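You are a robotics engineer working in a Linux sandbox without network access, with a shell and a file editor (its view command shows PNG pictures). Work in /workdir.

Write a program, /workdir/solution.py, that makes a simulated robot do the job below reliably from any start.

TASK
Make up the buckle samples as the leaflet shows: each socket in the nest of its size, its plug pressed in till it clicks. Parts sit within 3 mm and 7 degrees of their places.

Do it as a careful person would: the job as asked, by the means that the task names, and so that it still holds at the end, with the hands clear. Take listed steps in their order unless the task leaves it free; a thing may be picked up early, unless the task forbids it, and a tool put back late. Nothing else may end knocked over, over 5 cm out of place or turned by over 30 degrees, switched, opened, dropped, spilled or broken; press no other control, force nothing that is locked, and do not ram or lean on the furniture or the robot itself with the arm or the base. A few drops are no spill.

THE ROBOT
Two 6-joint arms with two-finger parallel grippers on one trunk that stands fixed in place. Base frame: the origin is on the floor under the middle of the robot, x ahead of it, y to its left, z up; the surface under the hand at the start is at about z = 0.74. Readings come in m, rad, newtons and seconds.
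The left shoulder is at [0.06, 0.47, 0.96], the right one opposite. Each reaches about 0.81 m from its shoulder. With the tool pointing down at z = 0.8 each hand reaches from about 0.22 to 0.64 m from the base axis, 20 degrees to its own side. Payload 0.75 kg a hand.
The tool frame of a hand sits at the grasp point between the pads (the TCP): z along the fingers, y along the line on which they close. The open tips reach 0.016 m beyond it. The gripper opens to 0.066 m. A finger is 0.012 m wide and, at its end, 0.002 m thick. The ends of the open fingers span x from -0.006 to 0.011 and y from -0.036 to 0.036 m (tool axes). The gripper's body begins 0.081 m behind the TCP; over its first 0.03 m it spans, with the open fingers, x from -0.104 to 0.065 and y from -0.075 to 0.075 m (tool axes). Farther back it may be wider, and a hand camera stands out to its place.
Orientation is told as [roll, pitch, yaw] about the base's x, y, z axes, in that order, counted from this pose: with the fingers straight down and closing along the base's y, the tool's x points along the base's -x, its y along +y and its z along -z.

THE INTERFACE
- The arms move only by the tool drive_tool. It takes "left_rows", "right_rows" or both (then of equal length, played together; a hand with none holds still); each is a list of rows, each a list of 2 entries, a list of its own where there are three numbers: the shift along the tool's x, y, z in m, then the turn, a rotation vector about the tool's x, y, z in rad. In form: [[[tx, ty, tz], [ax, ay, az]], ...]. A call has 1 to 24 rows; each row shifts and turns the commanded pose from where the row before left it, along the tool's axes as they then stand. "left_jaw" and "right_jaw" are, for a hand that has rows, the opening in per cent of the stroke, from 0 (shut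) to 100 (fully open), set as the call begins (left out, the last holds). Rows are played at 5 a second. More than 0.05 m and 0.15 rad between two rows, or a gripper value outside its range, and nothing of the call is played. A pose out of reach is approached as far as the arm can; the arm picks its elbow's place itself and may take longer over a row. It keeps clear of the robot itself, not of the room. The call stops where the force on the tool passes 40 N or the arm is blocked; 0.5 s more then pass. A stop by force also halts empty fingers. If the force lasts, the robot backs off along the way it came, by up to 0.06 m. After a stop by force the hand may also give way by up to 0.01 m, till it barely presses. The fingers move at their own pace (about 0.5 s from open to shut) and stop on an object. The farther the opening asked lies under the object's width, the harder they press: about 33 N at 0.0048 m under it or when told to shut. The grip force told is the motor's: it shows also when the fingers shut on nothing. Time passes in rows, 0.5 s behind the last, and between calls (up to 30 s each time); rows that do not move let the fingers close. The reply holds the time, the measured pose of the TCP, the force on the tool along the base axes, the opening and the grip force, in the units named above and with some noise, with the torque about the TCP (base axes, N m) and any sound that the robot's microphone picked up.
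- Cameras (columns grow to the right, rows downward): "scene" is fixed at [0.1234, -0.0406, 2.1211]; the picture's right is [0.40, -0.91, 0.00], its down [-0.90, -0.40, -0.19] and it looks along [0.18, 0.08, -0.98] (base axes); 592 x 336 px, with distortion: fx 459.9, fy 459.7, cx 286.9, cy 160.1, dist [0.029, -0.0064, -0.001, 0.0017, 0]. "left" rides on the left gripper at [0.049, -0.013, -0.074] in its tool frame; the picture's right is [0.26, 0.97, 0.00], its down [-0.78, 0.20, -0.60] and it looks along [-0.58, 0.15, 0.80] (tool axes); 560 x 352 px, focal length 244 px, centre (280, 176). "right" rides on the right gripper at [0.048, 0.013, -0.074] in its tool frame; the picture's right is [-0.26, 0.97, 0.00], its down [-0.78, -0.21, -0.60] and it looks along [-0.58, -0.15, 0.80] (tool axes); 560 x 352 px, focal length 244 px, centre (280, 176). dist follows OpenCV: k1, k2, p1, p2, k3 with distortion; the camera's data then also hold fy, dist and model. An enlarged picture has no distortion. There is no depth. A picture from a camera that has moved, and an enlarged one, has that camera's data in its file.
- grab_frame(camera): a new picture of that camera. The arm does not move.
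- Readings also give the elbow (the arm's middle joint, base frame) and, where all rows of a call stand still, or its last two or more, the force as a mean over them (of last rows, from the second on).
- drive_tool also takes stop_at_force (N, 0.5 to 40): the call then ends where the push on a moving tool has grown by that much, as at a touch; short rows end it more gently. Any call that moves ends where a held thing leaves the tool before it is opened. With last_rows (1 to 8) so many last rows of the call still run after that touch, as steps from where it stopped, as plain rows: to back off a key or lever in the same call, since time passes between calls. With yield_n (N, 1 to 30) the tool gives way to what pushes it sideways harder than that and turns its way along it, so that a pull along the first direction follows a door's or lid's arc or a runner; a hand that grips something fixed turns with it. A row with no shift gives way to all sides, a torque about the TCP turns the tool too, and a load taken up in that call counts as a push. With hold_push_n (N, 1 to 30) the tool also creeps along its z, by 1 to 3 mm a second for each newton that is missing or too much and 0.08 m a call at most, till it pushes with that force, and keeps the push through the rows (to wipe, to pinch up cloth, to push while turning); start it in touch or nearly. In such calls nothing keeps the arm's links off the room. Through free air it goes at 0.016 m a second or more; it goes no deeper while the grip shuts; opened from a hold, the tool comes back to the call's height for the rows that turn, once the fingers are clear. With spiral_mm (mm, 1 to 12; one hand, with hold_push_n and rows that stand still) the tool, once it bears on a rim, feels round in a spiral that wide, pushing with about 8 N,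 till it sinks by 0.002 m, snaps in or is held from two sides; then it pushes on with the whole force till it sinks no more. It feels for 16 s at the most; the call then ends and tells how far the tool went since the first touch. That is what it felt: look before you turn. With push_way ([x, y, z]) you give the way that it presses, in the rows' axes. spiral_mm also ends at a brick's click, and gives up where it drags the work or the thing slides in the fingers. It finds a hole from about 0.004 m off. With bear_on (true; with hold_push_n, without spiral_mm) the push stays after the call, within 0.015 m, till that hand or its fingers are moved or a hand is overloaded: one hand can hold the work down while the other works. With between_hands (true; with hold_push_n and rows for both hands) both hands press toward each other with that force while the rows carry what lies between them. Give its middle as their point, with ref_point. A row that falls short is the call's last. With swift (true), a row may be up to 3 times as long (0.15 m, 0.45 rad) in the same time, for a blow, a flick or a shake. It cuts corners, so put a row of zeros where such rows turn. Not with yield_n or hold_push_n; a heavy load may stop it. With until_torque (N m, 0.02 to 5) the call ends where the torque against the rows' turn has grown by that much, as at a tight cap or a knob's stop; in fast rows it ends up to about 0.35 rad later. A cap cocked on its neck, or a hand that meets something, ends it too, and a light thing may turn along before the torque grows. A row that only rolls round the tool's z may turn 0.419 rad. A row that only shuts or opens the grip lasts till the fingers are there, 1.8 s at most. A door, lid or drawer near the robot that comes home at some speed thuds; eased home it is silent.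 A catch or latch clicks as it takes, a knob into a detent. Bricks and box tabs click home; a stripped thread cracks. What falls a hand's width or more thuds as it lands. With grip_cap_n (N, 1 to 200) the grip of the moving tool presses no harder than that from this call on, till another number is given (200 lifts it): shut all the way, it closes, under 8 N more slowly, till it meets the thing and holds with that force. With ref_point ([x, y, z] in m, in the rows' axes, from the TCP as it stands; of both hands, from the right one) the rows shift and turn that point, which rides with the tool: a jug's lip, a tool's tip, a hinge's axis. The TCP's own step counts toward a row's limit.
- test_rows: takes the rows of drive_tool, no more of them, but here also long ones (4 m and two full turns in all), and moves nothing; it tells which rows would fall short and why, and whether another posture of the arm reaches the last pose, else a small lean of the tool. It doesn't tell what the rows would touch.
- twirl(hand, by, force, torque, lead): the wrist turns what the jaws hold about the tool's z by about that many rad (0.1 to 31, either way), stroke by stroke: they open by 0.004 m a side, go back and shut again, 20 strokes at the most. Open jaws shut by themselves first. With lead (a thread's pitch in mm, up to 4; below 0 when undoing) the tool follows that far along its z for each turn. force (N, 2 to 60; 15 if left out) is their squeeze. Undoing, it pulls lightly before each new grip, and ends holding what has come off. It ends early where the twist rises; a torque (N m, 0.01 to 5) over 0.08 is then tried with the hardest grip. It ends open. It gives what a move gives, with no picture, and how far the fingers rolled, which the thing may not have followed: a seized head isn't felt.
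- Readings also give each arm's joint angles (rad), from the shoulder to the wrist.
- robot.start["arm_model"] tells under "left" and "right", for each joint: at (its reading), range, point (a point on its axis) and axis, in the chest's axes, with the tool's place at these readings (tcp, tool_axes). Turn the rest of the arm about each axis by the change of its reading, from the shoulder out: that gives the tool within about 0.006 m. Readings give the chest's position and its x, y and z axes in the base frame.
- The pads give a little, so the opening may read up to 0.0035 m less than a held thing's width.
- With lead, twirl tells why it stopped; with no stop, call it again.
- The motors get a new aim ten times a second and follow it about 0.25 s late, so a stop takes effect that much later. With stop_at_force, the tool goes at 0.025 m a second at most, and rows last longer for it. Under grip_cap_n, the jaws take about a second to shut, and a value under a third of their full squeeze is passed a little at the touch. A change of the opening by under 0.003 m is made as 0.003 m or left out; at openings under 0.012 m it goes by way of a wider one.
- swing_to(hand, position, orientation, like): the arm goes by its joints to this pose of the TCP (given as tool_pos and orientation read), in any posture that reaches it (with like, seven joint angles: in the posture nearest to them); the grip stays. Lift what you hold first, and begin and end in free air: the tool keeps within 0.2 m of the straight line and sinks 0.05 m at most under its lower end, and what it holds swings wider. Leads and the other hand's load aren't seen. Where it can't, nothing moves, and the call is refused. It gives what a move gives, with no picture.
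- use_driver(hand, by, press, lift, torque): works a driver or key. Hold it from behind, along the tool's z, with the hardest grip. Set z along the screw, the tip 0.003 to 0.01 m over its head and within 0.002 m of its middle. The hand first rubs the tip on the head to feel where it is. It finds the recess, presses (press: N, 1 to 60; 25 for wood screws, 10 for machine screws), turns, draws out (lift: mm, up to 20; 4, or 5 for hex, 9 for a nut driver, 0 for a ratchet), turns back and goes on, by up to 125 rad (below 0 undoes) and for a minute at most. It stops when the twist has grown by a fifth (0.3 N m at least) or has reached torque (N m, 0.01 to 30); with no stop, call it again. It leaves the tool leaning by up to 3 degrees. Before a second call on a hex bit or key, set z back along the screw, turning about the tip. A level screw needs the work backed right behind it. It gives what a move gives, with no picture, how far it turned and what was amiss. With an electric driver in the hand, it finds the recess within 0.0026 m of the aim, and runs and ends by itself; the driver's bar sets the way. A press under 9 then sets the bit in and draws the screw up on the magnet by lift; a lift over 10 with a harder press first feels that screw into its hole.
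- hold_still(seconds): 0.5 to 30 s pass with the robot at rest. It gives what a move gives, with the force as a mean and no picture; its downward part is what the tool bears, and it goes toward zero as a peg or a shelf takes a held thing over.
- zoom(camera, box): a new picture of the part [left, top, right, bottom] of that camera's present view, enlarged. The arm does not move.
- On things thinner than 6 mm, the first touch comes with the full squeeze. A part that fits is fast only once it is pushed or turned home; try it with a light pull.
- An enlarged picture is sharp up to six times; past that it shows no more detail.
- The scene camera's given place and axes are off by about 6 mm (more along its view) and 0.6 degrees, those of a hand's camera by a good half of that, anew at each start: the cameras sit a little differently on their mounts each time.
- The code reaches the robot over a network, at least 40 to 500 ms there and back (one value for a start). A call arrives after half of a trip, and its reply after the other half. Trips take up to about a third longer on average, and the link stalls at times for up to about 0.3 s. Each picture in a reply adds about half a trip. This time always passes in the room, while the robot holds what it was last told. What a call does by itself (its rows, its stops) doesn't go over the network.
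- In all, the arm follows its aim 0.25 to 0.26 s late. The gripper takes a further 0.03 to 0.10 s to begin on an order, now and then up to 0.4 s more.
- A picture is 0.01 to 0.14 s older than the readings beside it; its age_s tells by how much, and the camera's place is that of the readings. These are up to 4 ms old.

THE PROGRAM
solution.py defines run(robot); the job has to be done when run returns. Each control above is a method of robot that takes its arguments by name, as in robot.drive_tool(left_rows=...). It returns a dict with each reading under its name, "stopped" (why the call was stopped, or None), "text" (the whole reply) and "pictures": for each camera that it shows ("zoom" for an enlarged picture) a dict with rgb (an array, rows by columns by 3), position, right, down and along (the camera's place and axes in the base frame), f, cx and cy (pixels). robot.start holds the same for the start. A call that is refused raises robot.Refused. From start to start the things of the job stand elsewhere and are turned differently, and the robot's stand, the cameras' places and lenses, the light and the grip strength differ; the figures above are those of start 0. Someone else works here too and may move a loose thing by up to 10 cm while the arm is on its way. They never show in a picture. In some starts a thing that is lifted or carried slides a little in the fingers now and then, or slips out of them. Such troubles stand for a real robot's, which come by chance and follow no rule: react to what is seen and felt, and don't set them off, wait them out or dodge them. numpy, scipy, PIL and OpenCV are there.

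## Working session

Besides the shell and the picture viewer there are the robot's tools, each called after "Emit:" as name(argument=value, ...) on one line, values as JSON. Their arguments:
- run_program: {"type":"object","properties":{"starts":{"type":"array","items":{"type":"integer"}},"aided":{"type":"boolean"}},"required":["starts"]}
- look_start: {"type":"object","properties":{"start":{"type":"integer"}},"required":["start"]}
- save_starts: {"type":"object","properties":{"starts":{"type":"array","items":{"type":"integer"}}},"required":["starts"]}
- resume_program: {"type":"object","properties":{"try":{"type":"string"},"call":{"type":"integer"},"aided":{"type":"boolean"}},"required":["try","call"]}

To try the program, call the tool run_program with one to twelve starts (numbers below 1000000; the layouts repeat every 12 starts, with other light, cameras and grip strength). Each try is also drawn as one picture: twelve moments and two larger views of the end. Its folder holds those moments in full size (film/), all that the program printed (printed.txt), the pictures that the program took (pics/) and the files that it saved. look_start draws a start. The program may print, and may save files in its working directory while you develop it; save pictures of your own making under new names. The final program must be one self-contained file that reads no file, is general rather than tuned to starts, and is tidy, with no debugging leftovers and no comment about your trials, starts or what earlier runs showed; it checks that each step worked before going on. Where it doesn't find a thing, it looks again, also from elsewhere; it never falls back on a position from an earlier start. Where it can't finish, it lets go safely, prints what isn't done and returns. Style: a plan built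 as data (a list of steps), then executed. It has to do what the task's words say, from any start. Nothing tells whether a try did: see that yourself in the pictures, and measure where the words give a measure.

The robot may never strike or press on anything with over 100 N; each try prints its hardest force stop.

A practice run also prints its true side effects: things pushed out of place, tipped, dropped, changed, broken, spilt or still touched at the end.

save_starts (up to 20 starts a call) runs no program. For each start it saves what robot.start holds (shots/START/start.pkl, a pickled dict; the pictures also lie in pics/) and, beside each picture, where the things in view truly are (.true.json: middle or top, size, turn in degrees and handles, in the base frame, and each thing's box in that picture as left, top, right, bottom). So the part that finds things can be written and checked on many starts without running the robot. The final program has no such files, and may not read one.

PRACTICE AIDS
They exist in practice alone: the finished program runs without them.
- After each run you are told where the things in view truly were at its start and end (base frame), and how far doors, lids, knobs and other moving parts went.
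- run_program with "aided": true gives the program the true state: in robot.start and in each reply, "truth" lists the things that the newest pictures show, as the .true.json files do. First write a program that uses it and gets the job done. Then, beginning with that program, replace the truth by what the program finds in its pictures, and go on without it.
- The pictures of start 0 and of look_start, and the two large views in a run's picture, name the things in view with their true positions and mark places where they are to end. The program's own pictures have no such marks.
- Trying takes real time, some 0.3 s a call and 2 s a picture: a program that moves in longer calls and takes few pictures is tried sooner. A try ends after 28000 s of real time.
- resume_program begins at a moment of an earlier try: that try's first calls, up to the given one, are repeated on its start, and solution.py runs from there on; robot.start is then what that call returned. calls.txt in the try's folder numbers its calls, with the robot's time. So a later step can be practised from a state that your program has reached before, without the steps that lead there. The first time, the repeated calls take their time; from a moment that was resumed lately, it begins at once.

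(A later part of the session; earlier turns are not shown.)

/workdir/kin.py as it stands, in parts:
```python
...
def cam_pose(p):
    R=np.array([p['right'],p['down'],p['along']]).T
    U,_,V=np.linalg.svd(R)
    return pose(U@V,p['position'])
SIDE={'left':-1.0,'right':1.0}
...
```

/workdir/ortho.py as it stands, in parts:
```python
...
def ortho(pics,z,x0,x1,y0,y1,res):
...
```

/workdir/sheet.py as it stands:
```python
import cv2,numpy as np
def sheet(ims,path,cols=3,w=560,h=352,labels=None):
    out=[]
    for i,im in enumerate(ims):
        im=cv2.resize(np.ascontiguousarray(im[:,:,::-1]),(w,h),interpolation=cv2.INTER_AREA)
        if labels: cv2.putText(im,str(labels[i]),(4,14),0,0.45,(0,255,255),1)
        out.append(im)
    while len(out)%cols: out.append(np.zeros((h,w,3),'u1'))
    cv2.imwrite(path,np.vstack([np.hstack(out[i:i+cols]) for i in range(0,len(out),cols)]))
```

View /workdir/my/a.png

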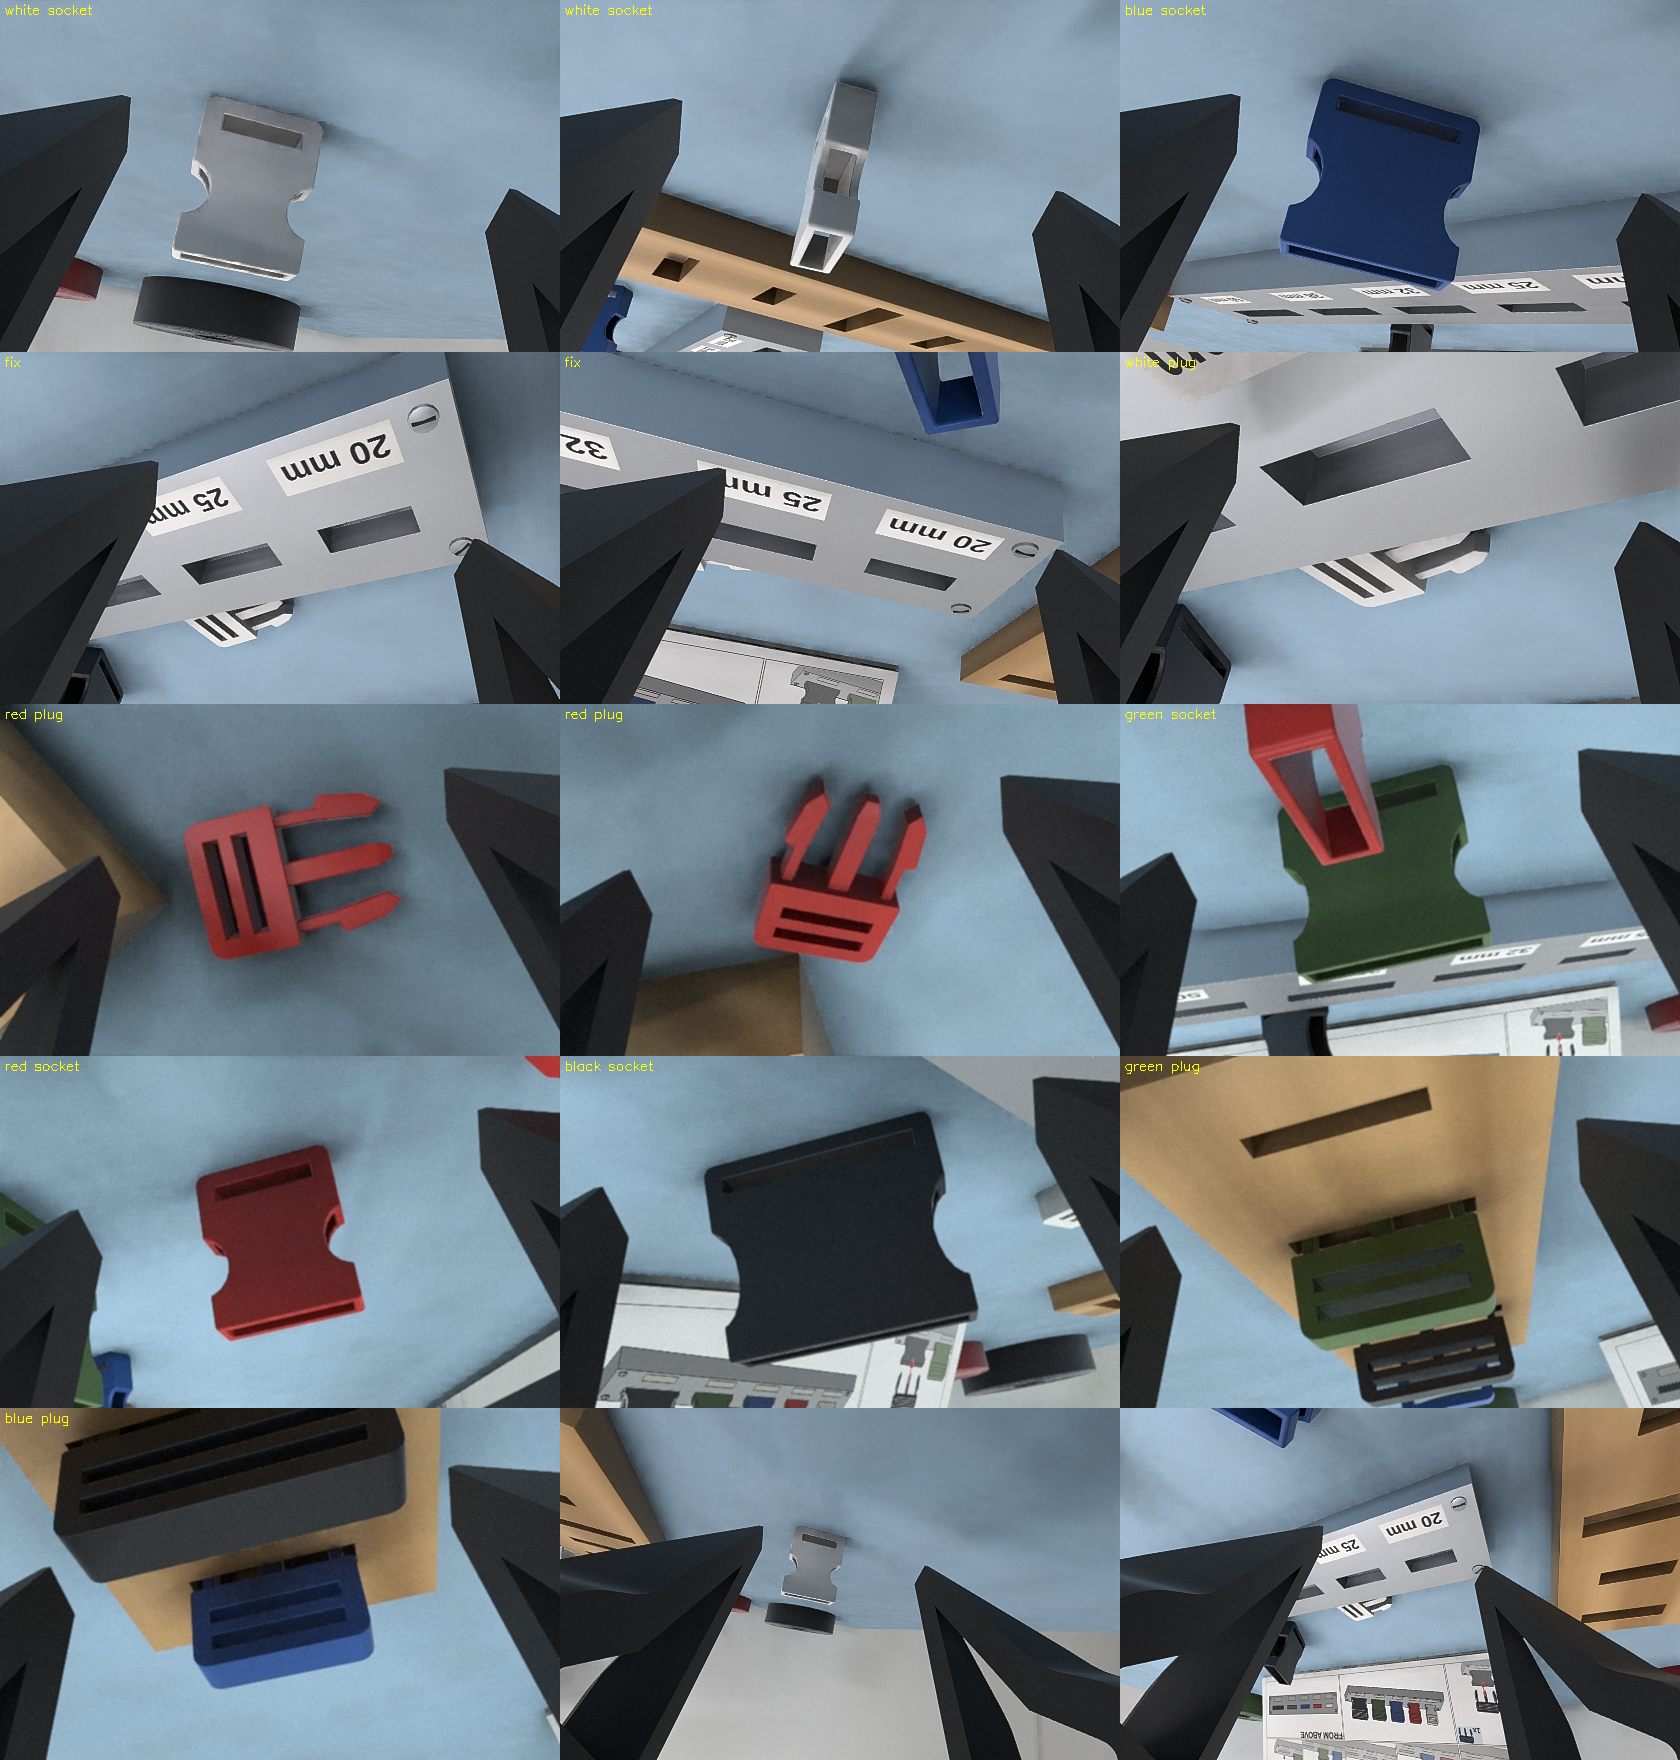

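```bash
cd /workdir; mkdir -p src; cat > src/a_geom.py <<'EOF'
"""Make up five side-release buckle samples on their fixture, in the leaflet's order."""
from collections import namedtuple
from itertools import product

import cv2
import numpy as np
from scipy.spatial import ConvexHull
from scipy.spatial.transform import Rotation

MM = 1e-3
DEG = np.pi / 180
TABLE_Z = 0.74
UP = np.array([0.0, 0.0, 1.0])
HANDS = ("left", "right")


# ------------------------------------------------------------------ poses

def rot(axis, angle):
    """Rotation about the x, y or z axis (0, 1, 2); angle may be an array."""
    c, s = np.cos(angle), np.sin(angle)
    i, j = (axis + 1) % 3, (axis + 2) % 3
    R = np.zeros(np.shape(angle) + (3, 3))
    R[..., axis, axis] = 1
    R[..., i, i] = R[..., j, j] = c
    R[..., j, i], R[..., i, j] = s, -s
    return R


def pose(R=None, p=(0, 0, 0)):
    T = np.eye(4)
    T[:3, 3] = p
    if R is not None:
        T[:3, :3] = R
    return T


def inv(T):
    return np.linalg.inv(T)


def apply(T, points):
    return np.asarray(points) @ T[:3, :3].T + T[:3, 3]


def shifted(T, offset):
    """The pose (or stack of poses) moved along the outer frame's axes."""
    T = np.array(T)
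    T[..., :3, 3] += offset
    return T


def step_pose(step):
    """Pose from a shift and a rotation vector."""
    return pose(Rotation.from_rotvec(step[3:]).as_matrix(), step[:3])


def pose_step(T):
    return np.r_[T[:3, 3], Rotation.from_matrix(T[:3, :3]).as_rotvec()]


def gap(A, B):
    """Distance and angle between two poses."""
    step = pose_step(inv(A) @ B)
    return np.linalg.norm(step[:3]), np.linalg.norm(step[3:])


def blend(A, B, share):
    return A @ step_pose(share * pose_step(inv(A) @ B))


def adjoint(T):
    """Turns a small step in T's own axes into the same step of the outer frame."""
    A = np.zeros((6, 6))
    A[:3, :3] = A[3:, 3:] = T[:3, :3]
    A[:3, 3:] = np.cross(T[:3, 3], T[:3, :3].T).T
    return A


def spread(shift_mm, turn_deg):
    """Covariance of a pose step from its standard deviations."""
    return np.diag(np.r_[np.ones(3) * shift_mm * MM, np.ones(3) * turn_deg * DEG] ** 2)


def unit(v):
    return v / np.linalg.norm(v, axis=-1, keepdims=True)
EOF
cat > src/b_shapes.py <<'EOF'


# ------------------------------------------------------------------ shapes (drawn in mm)

def hull_planes(points):
    """Outward planes [nx, ny, nz, d] of the convex hull of points given in mm."""
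    return np.unique(ConvexHull(np.asarray(points) * MM).equations.round(7), axis=0)


def box_corners(xs, ys, zs):
    return np.array(list(product(xs, ys, zs)), float)


def rectangle(x0, x1, y0, y1):
    return [(x0, y0), (x1, y0), (x1, y1), (x0, y1)]


def arc(cx, cy, rx, ry, a0, a1, n):
    return [(cx + rx * np.cos(a), cy + ry * np.sin(a)) for a in np.linspace(a0, a1, n) * DEG]


def mirrored(half):
    """Closed outline from its right half, given from bottom to top."""
    return list(half) + [(-x, y) for x, y in half[::-1]]


class Shape:
    """Points on a thing's edges, for fitting it to pictures, and convex solids that hide them."""

    def __init__(self, size, spacing):
        self.size = np.array(size) * MM
        self.spacing = spacing
        self.solids = []
        self.rows = []

    def edge(self, a, b, n1, n2, sharp=True):
        """A straight edge between two faces; a smooth one shows only as a silhouette."""
        a, b = np.array(a, float), np.array(b, float)
        count = max(1, round(np.linalg.norm(b - a) / self.spacing))
        for share in (np.arange(count) + 0.5) / count:
            self.rows.append(np.r_[(a + share * (b - a)) * MM, unit(b - a), n1, n2, sharp])

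    def marking(self, outline, axis, level, side):
        """An outline on the face that looks along the y or z axis, to the given side."""
        normal = np.eye(3)[axis] * side
        points = np.insert(np.array(outline, float), axis, level, axis=1)
        for a, b in zip(points, np.roll(points, -1, axis=0)):
            self.edge(a, b, normal, normal)

    def prism(self, outline, axis, levels, bevel=0.0):
        """Edges of an anticlockwise outline drawn out along the y or z axis."""
        flat = np.array(outline, float)
        along = unit(np.roll(flat, -1, axis=0) - flat)
        normals = np.insert(along[:, ::-1] * [1, -1], axis, 0, axis=1)
        way = np.eye(3)[axis]
        for i, normal in enumerate(normals):
            a, b = (np.insert(flat[k % len(flat)], axis, 0) for k in (i, i + 1))
            for side, level in zip((-1, 1), levels):
                lift = way * (level - side * bevel) - normal * bevel
                self.edge(a + lift, b + lift, normal, way * side)
            before = normals[i - 1]
            self.edge(a + way * levels[0], a + way * levels[1], before, normal, before @ normal < 0.5)

    def slab(self, outline, half_thickness):
        """A convex solid from an outline in x and z."""
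        self.solids.append(hull_planes(
            [(x, y, z) for x, z in outline for y in (-half_thickness, half_thickness)]))

    def done(self):
        rows = np.array(self.rows)
        self.points, self.tangents, self.n1, self.n2 = (rows[:, i:i + 3] for i in (0, 3, 6, 9))
        self.sharp = rows[:, 12] > 0
        self.corners = box_corners(*zip(-self.size / 2, self.size / 2))
        return self
EOF
cat > src/c_fit.py <<'EOF'


# ------------------------------------------------------------------ fitting shapes to pictures

Fit = namedtuple("Fit", "pose cov score count")


def camera_pose(picture):
    U, _, V = np.linalg.svd(np.array([picture[k] for k in ("right", "down", "along")]).T)
    return pose(U @ V, picture["position"])


class View:
    """A picture without distortion, taken from a pose given in any chosen frame."""

    def __init__(self, picture, T):
        self.rgb = picture["rgb"]
        self.f = picture["f"]
        self.centre = np.array([picture["cx"], picture["cy"]]) - 0.5
        self.size = np.array(self.rgb.shape[1::-1])
        self.T = T
        self.log = cv2.GaussianBlur(np.log(self.rgb.astype(np.float32) + 25), (0, 0), 0.8)

    def project(self, points):
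        local = (np.asarray(points) - self.T[:3, 3]) @ self.T[:3, :3]
        depth = np.maximum(local[..., 2], 1e-3)
        return self.centre + self.f * local[..., :2] / depth[..., None], depth

    def ray(self, pixels):
        flat = (np.asarray(pixels) - self.centre) / self.f
        return np.insert(flat, 2, 1.0, axis=-1) @ self.T[:3, :3].T

    def contains(self, pixels, border=3):
        return np.all((pixels >= border) & (pixels <= self.size - 1 - border), axis=-1)


def sample(image, pixels):
    pixels = pixels.astype(np.float32)
    return cv2.remap(image, pixels[..., 0], pixels[..., 1], cv2.INTER_LINEAR,
                     borderMode=cv2.BORDER_REPLICATE)


def hidden(points, eye, solids, grow):
    """Which points have one of the convex solids, grown by so much, between them and the eye."""
    out = np.zeros(len(points), bool)
    for planes in solids:
        height = points @ planes[:, :3].T + planes[:, 3] - grow
        rate = (eye - points) @ planes[:, :3].T
        rate[np.abs(rate) < 1e-12] = 1e-12
        share = -height / rate
        enter = np.where(rate < 0, share, 0).max(axis=1).clip(0)
        leave = np.where(rate > 0, share, 1).min(axis=1).clip(None, 1)
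        out |= enter < leave
    return out


def placed(solids, T):
    return [planes @ inv(T) for planes in solids]


def visible_edges(shape, T, view, covers, grow):
    """Indices of the shape's edge points that the view shows."""
    eye = apply(inv(T), view.T[:3, 3])
    sight = unit(eye - shape.points)
    a, b = np.sum(sight * shape.n1, axis=1), np.sum(sight * shape.n2, axis=1)
    facing = (np.maximum(a, b) > 0.06) & (shape.sharp | (np.minimum(a, b) <= 0.06))
    points = apply(T, shape.points)
    pixels, depth = view.project(points)
    ids = np.flatnonzero(facing & view.contains(pixels) & (depth > 0.02))
    ids = ids[~hidden(shape.points[ids], eye, shape.solids, -0.35 * MM)]
    return ids[~hidden(points[ids], view.T[:3, 3], covers, grow)]


def edge_lines(shape, T, view, ids):
    """Pixels and normals of edge points, and how far a step of the pose moves them along these."""
    local = inv(view.T) @ T
    points = apply(local, shape.points[ids])
    tangents = shape.tangents[ids] @ local[:3, :3].T
    flat = points[:, :2] / points[:, 2:]
    along = unit(tangents[:, :2] - flat * tangents[:, 2:] + 1e-9)
    normals = along[:, ::-1] * [1, -1]
    pull = np.c_[normals, -np.sum(normals * flat, axis=1)] * view.f / points[:, 2:] @ local[:3, :3]
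    return view.centre + view.f * flat, normals, np.c_[pull, np.cross(shape.points[ids], pull)]


def find_edges(view, pixels, normals, reach):
    """Offset and strength of the likeliest edge along each normal, about reach pixels away."""
    span = int(np.ceil(2.5 * reach)) + 2
    offsets = np.arange(-span, span + 1.0)
    line = pixels[:, None] + offsets[:, None] * normals[:, None]
    along = (normals[:, ::-1] * [1, -1])[:, None]
    profile = sum(sample(view.log, line + k * along) for k in (-2, -1, 0, 1, 2)) / 5
    slope = np.linalg.norm(profile[:, 2:] - profile[:, :-2], axis=2) / 2
    before, here, after = slope[:, :-2], slope[:, 1:-1], slope[:, 2:]
    strength = here ** 2 / (here ** 2 + 0.035 ** 2) * ((here >= before) & (here > after))
    best = np.argmax(strength * here ** 0.25 * np.exp(-0.5 * (offsets[2:-2] / reach) ** 2), axis=1)
    at = np.arange(len(best)), best
    bend = np.minimum(before[at] - 2 * here[at] + after[at], -1e-6)
    return offsets[2:-2][best] + np.clip(0.5 * (before[at] - after[at]) / bend, -0.5, 0.5), strength[at]


def fit_pose(shape, views, start, prior, cov, covers=(), reaches=(6, 4, 3, 2, 1.5, 1.5), grow=MM):
    """Pull the shape's edges onto the pictures' edges; prior and cov hold what is known before."""
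    T, known = start, inv(cov)
    information, score, count = known, 0.0, 0
    for reach in reaches:
        lines = []
        for view in views:
            ids = visible_edges(shape, T, view, covers, grow)
            if len(ids):
                pixels, normals, J = edge_lines(shape, T, view, ids)
                lines.append((J, *find_edges(view, pixels, normals, reach)))
        if not lines:
            return Fit(T, cov, 0.0, 0)
        J, offset, strength = (np.concatenate(column) for column in zip(*lines))
        drift = pose_step(inv(prior) @ T)
        step = np.zeros(6)
        for scale in (1.5, 0.8, 0.5, 0.4):
            weight = strength / (1 + ((offset - J @ step) / (scale * reach)) ** 2) ** 2 / reach ** 2
            information = known + (J.T * weight) @ J
            step = np.linalg.solve(information, (J.T * weight) @ offset - known @ drift)
        T = T @ step_pose(step)
        score, count = np.mean(strength * np.exp(-0.5 * ((offset - J @ step) / 1.2) ** 2)), len(J)
    return Fit(T, inv(information), score, count)
EOF
cat > dev.py <<'EOF'
import glob,pickle,json
for _f in sorted(glob.glob('/workdir/src/*.py')): exec(compile(open(_f).read(),_f,'exec'))
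from sheet import sheet
np.set_printoptions(precision=3,suppress=True,linewidth=170)
def overlay(view,items,covers=(),k=1):
    im=cv2.resize(view.rgb,None,fx=k,fy=k,interpolation=cv2.INTER_CUBIC)
    for i,(shape,T) in enumerate(items):
        ids=visible_edges(shape,T,view,covers,MM)
        for p in view.project(apply(T,shape.points[ids]))[0]:
            cv2.circle(im,tuple(int(v) for v in np.round(((p+0.5)*k-0.5)*8)),6,[(255,255,0),(255,0,255),(0,255,0),(0,255,255)][i%4],-1,cv2.LINE_8,3)
    return im
def rectify(view,T,axis,level,ur,vr,res,grid=5,gamma=0.7):
    us=np.arange(ur[0],ur[1],res); vs=np.arange(vr[1],vr[0],-res); U,V=np.meshgrid(us,vs)
    P=np.insert(np.stack([U,V],-1),axis,level,axis=-1)*MM
    im=sample(view.rgb,view.project(apply(T,P))[0]); im=(255*(im/255.)**gamma).astype('u1')
    for a in np.arange(np.ceil(ur[0]/grid)*grid,ur[1],grid):
        x=int(round((a-ur[0])/res)); cv2.putText(im,'%d'%a,(x-8,10),0,0.33,(255,255,0))
        for b in np.arange(np.ceil(vr[0]/grid)*grid,vr[1],grid):
            cv2.circle(im,(x,int(round((vr[1]-b)/res))),1,(255,255,0),-1)
    for b in np.arange(np.ceil(vr[0]/grid)*grid,vr[1],grid): cv2.putText(im,'%d'%b,(0,int((vr[1]-b)/res)+4),0,0.33,(255,255,0))
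    return im
EOF
cat > m1.py <<'EOF'
from dev import *
d=pickle.load(open('runs/010_start0/data.pkl','rb'))
def pnp(p,obj,px):
    K=np.array([[p['f'],0,p['cx']-.5],[0,p['f'],p['cy']-.5],[0,0,1]])
    ok,r,t=cv2.solvePnP(np.array(obj,float)*MM,np.array(px,float),K,None,flags=cv2.SOLVEPNP_SQPNP)
    return step_pose(np.r_[t.ravel(),r.ravel()])
ims=[]
def rough(W,T,H):
    s=Shape((W,T,H),1.0); o=mirrored([(W/2-3,-H/2),(W/2,-H/2+3),(W/2,H/2)]); s.prism(o,1,(-T/2,T/2),0.1); s.slab(o,T/2); return s.done()
out={}
for i,(W,Th,H),px in ((0,(30,10.6,40),[(209,93),(325,120),(299,276),(172,250)]),(2,(42,11.6,44.8),[(206,76),(362,118),(334,280),(160,239)]),(9,(35,11,42),[(194,124),(327,86),(364,240),(212,276)]),(10,(60,13,52),[(143,111),(373,50),(417,256),(165,304)]),(8,(48,12,47.2),[(157,106),(334,56),(370,236),(174,268)])):
    p=d[i][3]; v=View(p,np.eye(4))
    T=pnp(p,[(W/2,-Th/2,-H/2),(-W/2,-Th/2,-H/2),(-W/2,-Th/2,H/2),(W/2,-Th/2,H/2)],px)
    f=fit_pose(rough(W,Th,H),[v],T,T,spread(10,10),reaches=(3,2,1.5,1.5)); print(f.score,f.pose[:3,3],apply(inv(f.pose),[0,0,0]))
    out[i]=f.pose
    ims.append(rectify(v,f.pose,1,-Th/2,(-35,35),(-28,32),0.125,gamma=0.5))
p=d[6][3]; v=View(p,np.eye(4))
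T=pnp(p,[(17.5,-5.5,24.5),(-17.5,-5.5,24.5),(-17.5,-5.5,2.5),(17.5,-5.5,2.5),(0,-2,-24.5)],[(214,260),(182,126),(270,102),(300,245),(393,147)])
s=Shape((35,11,49),1.0); o=mirrored([(17.5,2.5),(17.5,20.5),(13.5,24.5)]); s.prism(o,1,(-5.5,5.5),0.1); s.slab(o,5.5); s.done()
f=fit_pose(s,[v],T,T,spread(10,10),reaches=(3,2,1.5,1.5)); print(f.score,f.pose[:3,3],apply(inv(f.pose),[0,0,0])); out[6]=f.pose
ims.append(rectify(v,f.pose,1,-5.5,(-35,35),(-28,32),0.125))
pickle.dump(out,open('my/init.pkl','wb'))
sheet(ims,'my/a.png',3,560,480)
EOF
python3 m1.py
```

```text
0.7103148642415518 [-0.015 -0.011  0.145] [ 0.009 -0.14   0.042]
0.7277786821789104 [-0.012 -0.014  0.157] [ 0.008 -0.147  0.057]
0.7709470533673172 [ 0.002 -0.013  0.154] [-0.016 -0.14   0.063]
0.7695087752449368 [ 0.007 -0.008  0.166] [-0.019 -0.157  0.052]
0.5431415104829944 [ 0.004 -0.015  0.159] [-0.024 -0.146  0.061]
0.5607362859223073 [ 0.008 -0.011  0.124] [0.007 0.124 0.001]
```

View /workdir/my/a.png

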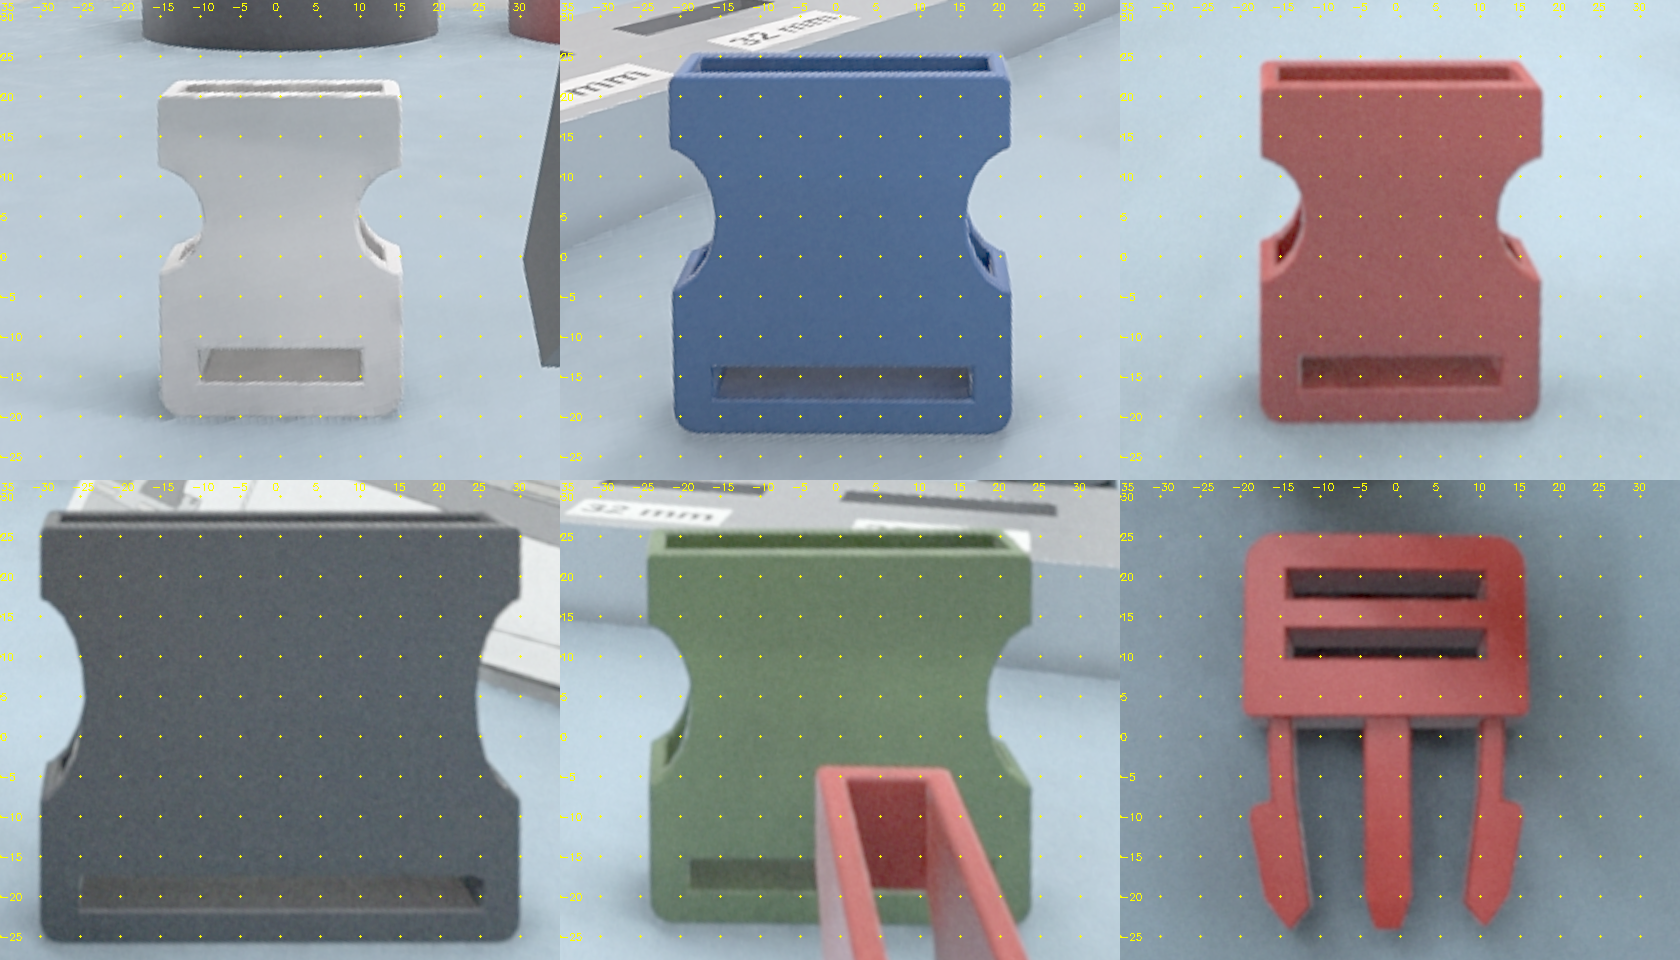

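```bash
cd /workdir; cat > m2.py <<'EOF'
from dev import *
from ortho import ortho
d=pickle.load(open('runs/005_start11/data.pkl','rb'))
im=ortho(d['z'],0.76,0.495,0.58,-0.13,0.23,0.000225)
for a in range(-130,231,10):
    x=int((230-a)/0.225); cv2.putText(im,'%d'%a,(x-8,10),0,0.33,(255,0,0))
    for b in range(500,580,10): cv2.circle(im,(x,int((580-b)/0.225)),1,(255,0,0),-1); cv2.putText(im,'%d'%b,(0,int((580-b)/0.225)),0,0.33,(255,0,0))
d=pickle.load(open('runs/005_start5/data.pkl','rb'))
def hold(z,yc,xc):
    h=ortho(d['z'],z,xc-0.13,xc+0.13,yc-0.05,yc+0.05,0.000325); h=np.ascontiguousarray(np.rot90(h))[:,:800]
    for a in range(-120,130,10):
        x=int((130-a)/0.325); cv2.putText(h,'%d'%a,(x-8,10),0,0.3,(255,255,0))
        for b in range(-40,50,10): cv2.circle(h,(x,int((50+b)/0.325)),1,(255,255,0),-1)
    return h
b=np.hstack([hold(0.756,0.295,0.551),hold(0.776,-0.174,0.564)])
cv2.imwrite('my/a.png',np.vstack([im[:,:1600],b])[:,:,::-1])
EOF
python3 m2.py
```

```text
(no output)
```

View /workdir/my/a.png

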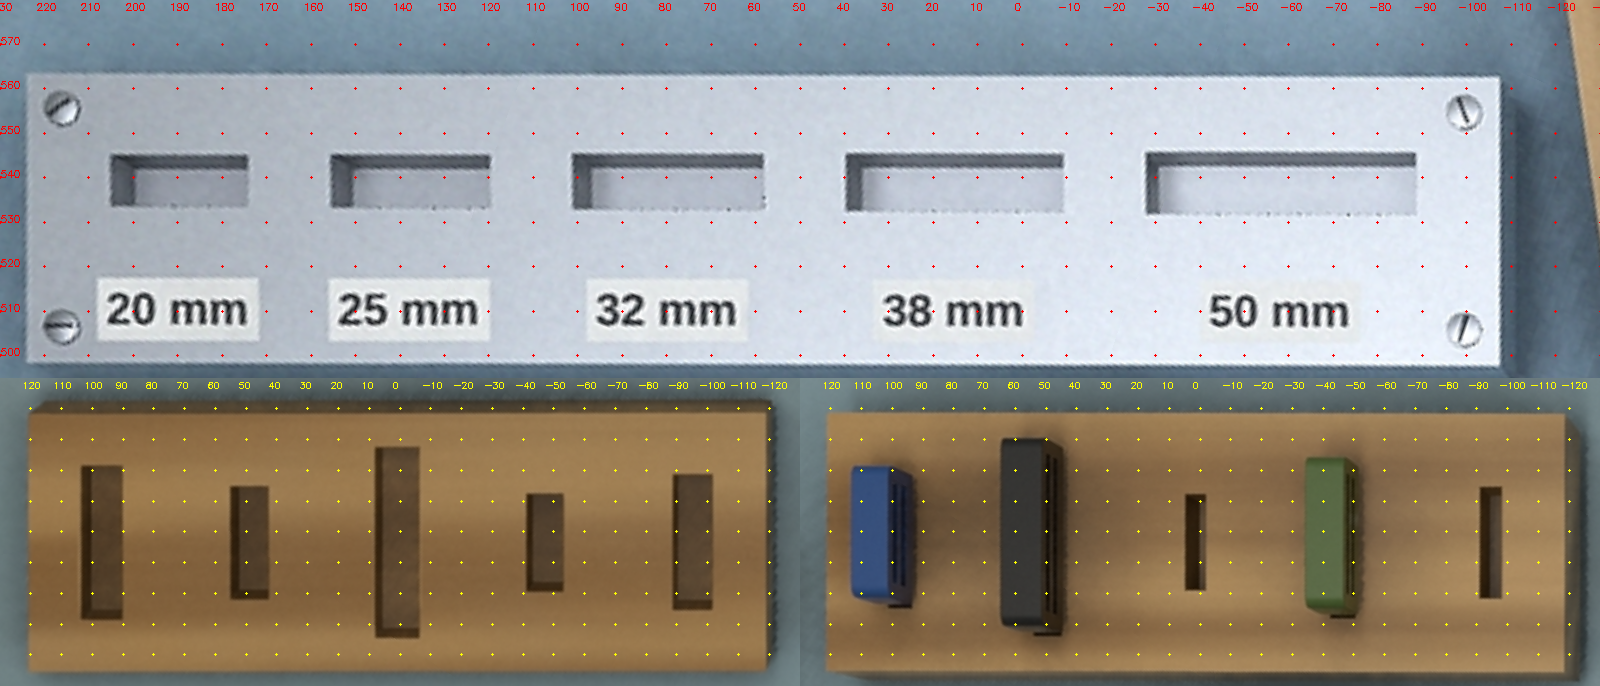

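```bash
cd /workdir; cat > pm.py <<'EOF'
from dev import *
WEB=dict(white=20,red=25,blue=32,green=38,black=50)
P=dict(t0=9.0,t1=0.08,bev=0.15,notch=5.5,rf=2.7,slot0=4.0,slot1=8.3,slotw=0.0,wallx=2.0,wally=2.2,collar=9.0,foot=18.0,
       head=22.0,rh=4.0,s0=4.2,s1=7.8,s2=11.3,s3=15.0,pt0=5.4,pt1=0.0,cw0=2.75,cw1=0.0,ro=2.6,ri=5.6,bz=10.3,bo=0.4,bm=1.8,tipx=4.7,tipz=3.0,bi=7.3,tt=1.5,
       gap=18.0,end=18.0,cl=1.0,ct=1.0,far=24.0,near=41.0,fh=20.0,depth=12.0,laby=28.5,labw=18,labh=7)
def socket_shape(w,P=P):
    W,T,H=w+10,P['t0']+P['t1']*w,32+0.4*w; x,z=W/2,H/2
    lo,hi=-z+P['foot'],z-P['collar']; r=P['rf']
    notch=arc(x,(lo+hi)/2,P['notch'],(hi-lo)/2,270,90,9)
    half=arc(x-r,-z+r,r,r,-90,0,4)+notch+[(x,z)]
    s=Shape((W,T,H),1.0); s.prism(mirrored(half),1,(-T/2,T/2),P['bev'])
    for side in (-1,1): s.marking(rectangle(-w/2-P['slotw'],w/2+P['slotw'],-z+P['slot0'],-z+P['slot1']),1,side*T/2,side)
    s.marking(rectangle(-x+P['wallx'],x-P['wallx'],-T/2+P['wally'],T/2-P['wally']),2,z,1)
    s.slab(mirrored(half[:5]),T/2); s.slab(mirrored(half[-2:]),T/2)
    for i in range(0,8,2): s.slab(mirrored([notch[i],notch[i+2]]),T/2)
    return s.done()
def plug_shape(w,P=P):
    W,T,H=w+10,P['t0']+P['t1']*w,39+0.4*w; x,z=W/2,H/2; r=P['rh']; neck=z-P['head']
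    s=Shape((W,T,H),1.0)
    head=mirrored([(x,neck)]+arc(x-r,z-r,r,r,0,90,5)); s.prism(head,1,(-T/2,T/2),P['bev']); s.slab(head,T/2)
    for side in (-1,1):
        for a,b in ((P['s0'],P['s1']),(P['s2'],P['s3'])): s.marking(rectangle(-w/2,w/2,z-b,z-a),1,side*T/2,side)
    t=(P['pt0']+P['pt1']*(w-25))/2; c=P['cw0']+P['cw1']*(w-25)
    mid=mirrored([(c-P['tt'],-z),(c,-z+P['tipz']),(c,neck-0.5)]); s.prism(mid,1,(-t,t)); s.slab(mid,t)
    arm=[(x-P['tipx'],-z),(x-P['bm']-0.9,-z+P['tipz']),(x-P['bo'],neck-P['bz']-2),(x-P['bo'],neck-P['bz']),(x-P['ro'],neck-P['bz']),(x-P['ro'],neck-0.5),(x-P['ri'],neck-0.5),(x-P['bi'],-z+P['tipz'])]
    for o in (arm,[(-a,b) for a,b in arm[::-1]]):
        s.prism(o,1,(-t,t)); s.slab(o[:4]+o[-1:] if o is arm else o[4:]+o[:1],t)
    return s.done()
def nests(P=P):
    out={}; x=0
    for c,w in WEB.items():
        out[c]=x+(w+10+P['cl'])/2; x+=w+10+P['cl']+P['gap']
    x-=P['gap']
    return {c:v-x/2 for c,v in out.items()},x/2+P['end']
def fixture_shape(P=P):
    N,L=nests(P); s=Shape((2*L,65,20),2.5)
    o=rectangle(-L,L,-P['near'],P['far']); s.prism(o,2,(-P['fh'],0)); s.solids.append(hull_planes(box_corners((-L,L),(-P['near'],P['far']),(-P['fh'],0))))
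    for c,w in WEB.items():
        a,b=(w+10+P['cl'])/2,(P['t0']+P['t1']*w+P['ct'])/2
        s.marking(rectangle(N[c]-a,N[c]+a,-b,b),2,0,1)
        s.marking(rectangle(N[c]-P['labw'],N[c]+P['labw'],-P['laby']-P['labh'],-P['laby']+P['labh']),2,0,1)
    return s.done()
def refine(data,names,iters=4,reach=1.5):
    """data: list of [builder, view, T, covers, priorcov]"""
    for it in range(iters):
        A=np.zeros((len(names),)*2); b=np.zeros(len(names)); sc=[]
        for d in data:
            mk,v,T,cov=d[:4]; s=mk(P); f=fit_pose(s,[v],T,T,d[4] if len(d)>4 else spread(10,10),cov,reaches=(3,2,1.5,1.5)); d[2]=T=f.pose; sc.append(f.score)
            ids=visible_edges(s,T,v,cov,MM); px,n,J=edge_lines(s,T,v,ids); off,st=find_edges(v,px,n,reach if it>1 else 2.5)
            w=st/(1+(off/(0.8 if it>1 else 2))**2)**2; D=[]
            for k in names:
                e=1e-4; s2=mk({**P,k:P[k]+e})
                if len(s2.points)!=len(s.points): e=-e; s2=mk({**P,k:P[k]+e})
                D.append(np.sum((v.project(apply(T,s2.points[ids]))[0]-px)*n,1)/e if len(s2.points)==len(s.points) else 0*off)
            D=np.array(D).T; H=(J.T*w)@J+inv(d[4] if len(d)>4 else spread(10,10)); X=(J.T*w)@D
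            A+=(D.T*w)@D-X.T@np.linalg.solve(H,X); b+=(D.T*w)@off-X.T@np.linalg.solve(H,(J.T*w)@off)
        C=inv(A+np.eye(len(names))*2); dx=C@b
        for k,x in zip(names,dx): P[k]+=x
    print('scores',np.round(sc,2)); print({k:(round(float(P[k]),3),round(float(np.sqrt(C[i,i])*0.5),3)) for i,k in enumerate(names)})
EOF
cat > m3.py <<'EOF'
from pm import *
d=pickle.load(open('runs/010_start0/data.pkl','rb')); init=pickle.load(open('my/init.pkl','rb'))
data=[[ (lambda P,w=w:socket_shape(w,P)),View(d[i][3],np.eye(4)),init[i],()] for i,w in ((0,20),(2,32),(9,25),(10,50))]
def search(s,v,T,cov,n=60):
    rng=np.random.default_rng(0); best=None
    for k in range(n):
        T0=T@step_pose(rng.multivariate_normal(np.zeros(6),cov)); f=fit_pose(s,[v],T0,T,cov*4,reaches=(12,8,6,4,3,2,1.5))
        if best is None or f.score>best.score: best=f
    return best
v=View(d[1][3],camera_pose(d[1][3])); f=search(socket_shape(20),v,pose(rot(2,-75*DEG),(0.469,0.38,0.76)),spread(6,3)); print(f.score)
data.append([lambda P:socket_shape(20,P),v,f.pose,()])
refine(data,['t0','notch','rf','slot0','slot1','slotw','wallx','wally','collar','foot','bev'])
ims=[overlay(x[1],[(x[0](P),x[2])]) for x in data]
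pd=[[lambda P:plug_shape(25,P),View(d[6][3],np.eye(4)),init[6]@pose(p=(-0.002,0,0)),()]]
v=View(d[7][3],camera_pose(d[7][3])); f=search(plug_shape(25),v,pose(rot(2,38*DEG)@rot(0,90*DEG),(0.294,-0.113,0.7455)),spread(6,3)); print(f.score)
pd.append([lambda P:plug_shape(25,P),v,f.pose,()])
refine(pd,['head','rh','s0','s1','s2','s3','pt0','cw0','ro','ri','bz','bo','bm','tipx','tipz','bi','tt'])
ims+=[overlay(x[1],[(x[0](P),x[2])]) for x in pd]
fd=[]
for i in (3,4):
  for k in (2,3):
    v=View(d[i][k],camera_pose(d[i][k]))
    if k==2: f=search(fixture_shape(),v,pose(rot(2,-90*DEG),(0.541,0,0.76)),spread(6,2),30); print(f.score)
    fd.append([fixture_shape,v,f.pose,()])
for s in range(12):
    z=pickle.load(open(f'runs/005_start{s}/data.pkl','rb'))['z']; y={0:0,1:-.05,2:0,3:0,4:0,5:.05,6:0,7:.05,8:.18,9:-.05,10:-.05,11:.05}[s]
    T=pose(rot(2,-90*DEG),(0.541,y,0.76)); S=fixture_shape()
    v=max((View(p,camera_pose(p)) for p in z),key=lambda v:len(visible_edges(S,T,v,(),0)))
    f=search(S,v,T,spread((9,9,3),(0.3,0.3,0.7)),25); print(s,f.score,f.count,f.pose[:3,3]); fd.append([fixture_shape,v,f.pose,(),spread(10,0.5)])
refine(fd,['gap','end','cl','ct','far','near','fh','laby','labw','labh','t1'])
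ims+=[overlay(x[1],[(x[0](P),x[2])]) for x in fd[:5]]
sheet(ims,'my/a.png',3)
EOF
python3 m3.py
```

```text
0.7854450796650355
scores [0.8  0.86 0.84 0.83 0.78]
{'t0': (9.276, 0.035), 'notch': (5.303, 0.02), 'rf': (2.668, 0.093), 'slot0': (4.058, 0.024), 'slot1': (8.71, 0.021), 'slotw': (0.019, 0.034), 'wallx': (2.239, 0.026), 'wally': (2.294, 0.022), 'collar': (9.31, 0.039), 'foot': (18.117, 0.031), 'bev': (0.261, 0.01)}
0.6663748512754231
scores [0.8  0.72]
{'head': (22.606, 0.035), 'rh': (4.558, 0.116), 's0': (4.645, 0.033), 's1': (8.287, 0.034), 's2': (11.786, 0.038), 's3': (15.515, 0.038), 'pt0': (5.521, 0.075), 'cw0': (2.826, 0.015), 'ro': (2.897, 0.028), 'ri': (5.402, 0.032), 'bz': (10.152, 0.052), 'bo': (0.726, 0.043), 'bm': (1.927, 0.058), 'tipx': (4.889, 0.063), 'tipz': (3.246, 0.1), 'bi': (7.791, 0.029), 'tt': (1.517, 0.072)}
0.4002168542679654
0.705944569594162
0 0.7478508778502458 854 [0.54  0.009 0.765]
1 0.733823467383371 693 [ 0.541 -0.043  0.77 ]
2 0.8538132622652328 712 [ 0.541 -0.01   0.773]
3 0.7278494840429155 874 [ 0.528 -0.009  0.781]
4 0.724085517497035 835 [ 0.541 -0.01   0.763]
5 0.7623518559074753 590 [0.542 0.052 0.768]
6 0.694176492005741 887 [ 0.537 -0.005  0.767]
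7 0.6380652169176508 687 [0.552 0.057 0.75 ]
8 0.6777230135201581 683 [0.529 0.18  0.756]
9 0.7401816405210658 614 [ 0.536 -0.044  0.767]
10 0.772014943017813 647 [ 0.537 -0.051  0.771]
11 0.8014401318324059 647 [0.537 0.055 0.767]
scores [0.41 0.6  0.8  0.68 0.78 0.76 0.87 0.75 0.75 0.78 0.74 0.68 0.7  0.76 0.84 0.82]
{'gap': (18.148, 0.035), 'end': (18.467, 0.033), 'cl': (0.522, 0.05), 'ct': (0.609, 0.062), 'far': (24.182, 0.028), 'near': (40.864, 0.043), 'fh': (21.629, 0.048), 'laby': (28.651, 0.033), 'labw': (17.837, 0.025), 'labh': (6.99, 0.014), 't1': (0.086, 0.002)}
```

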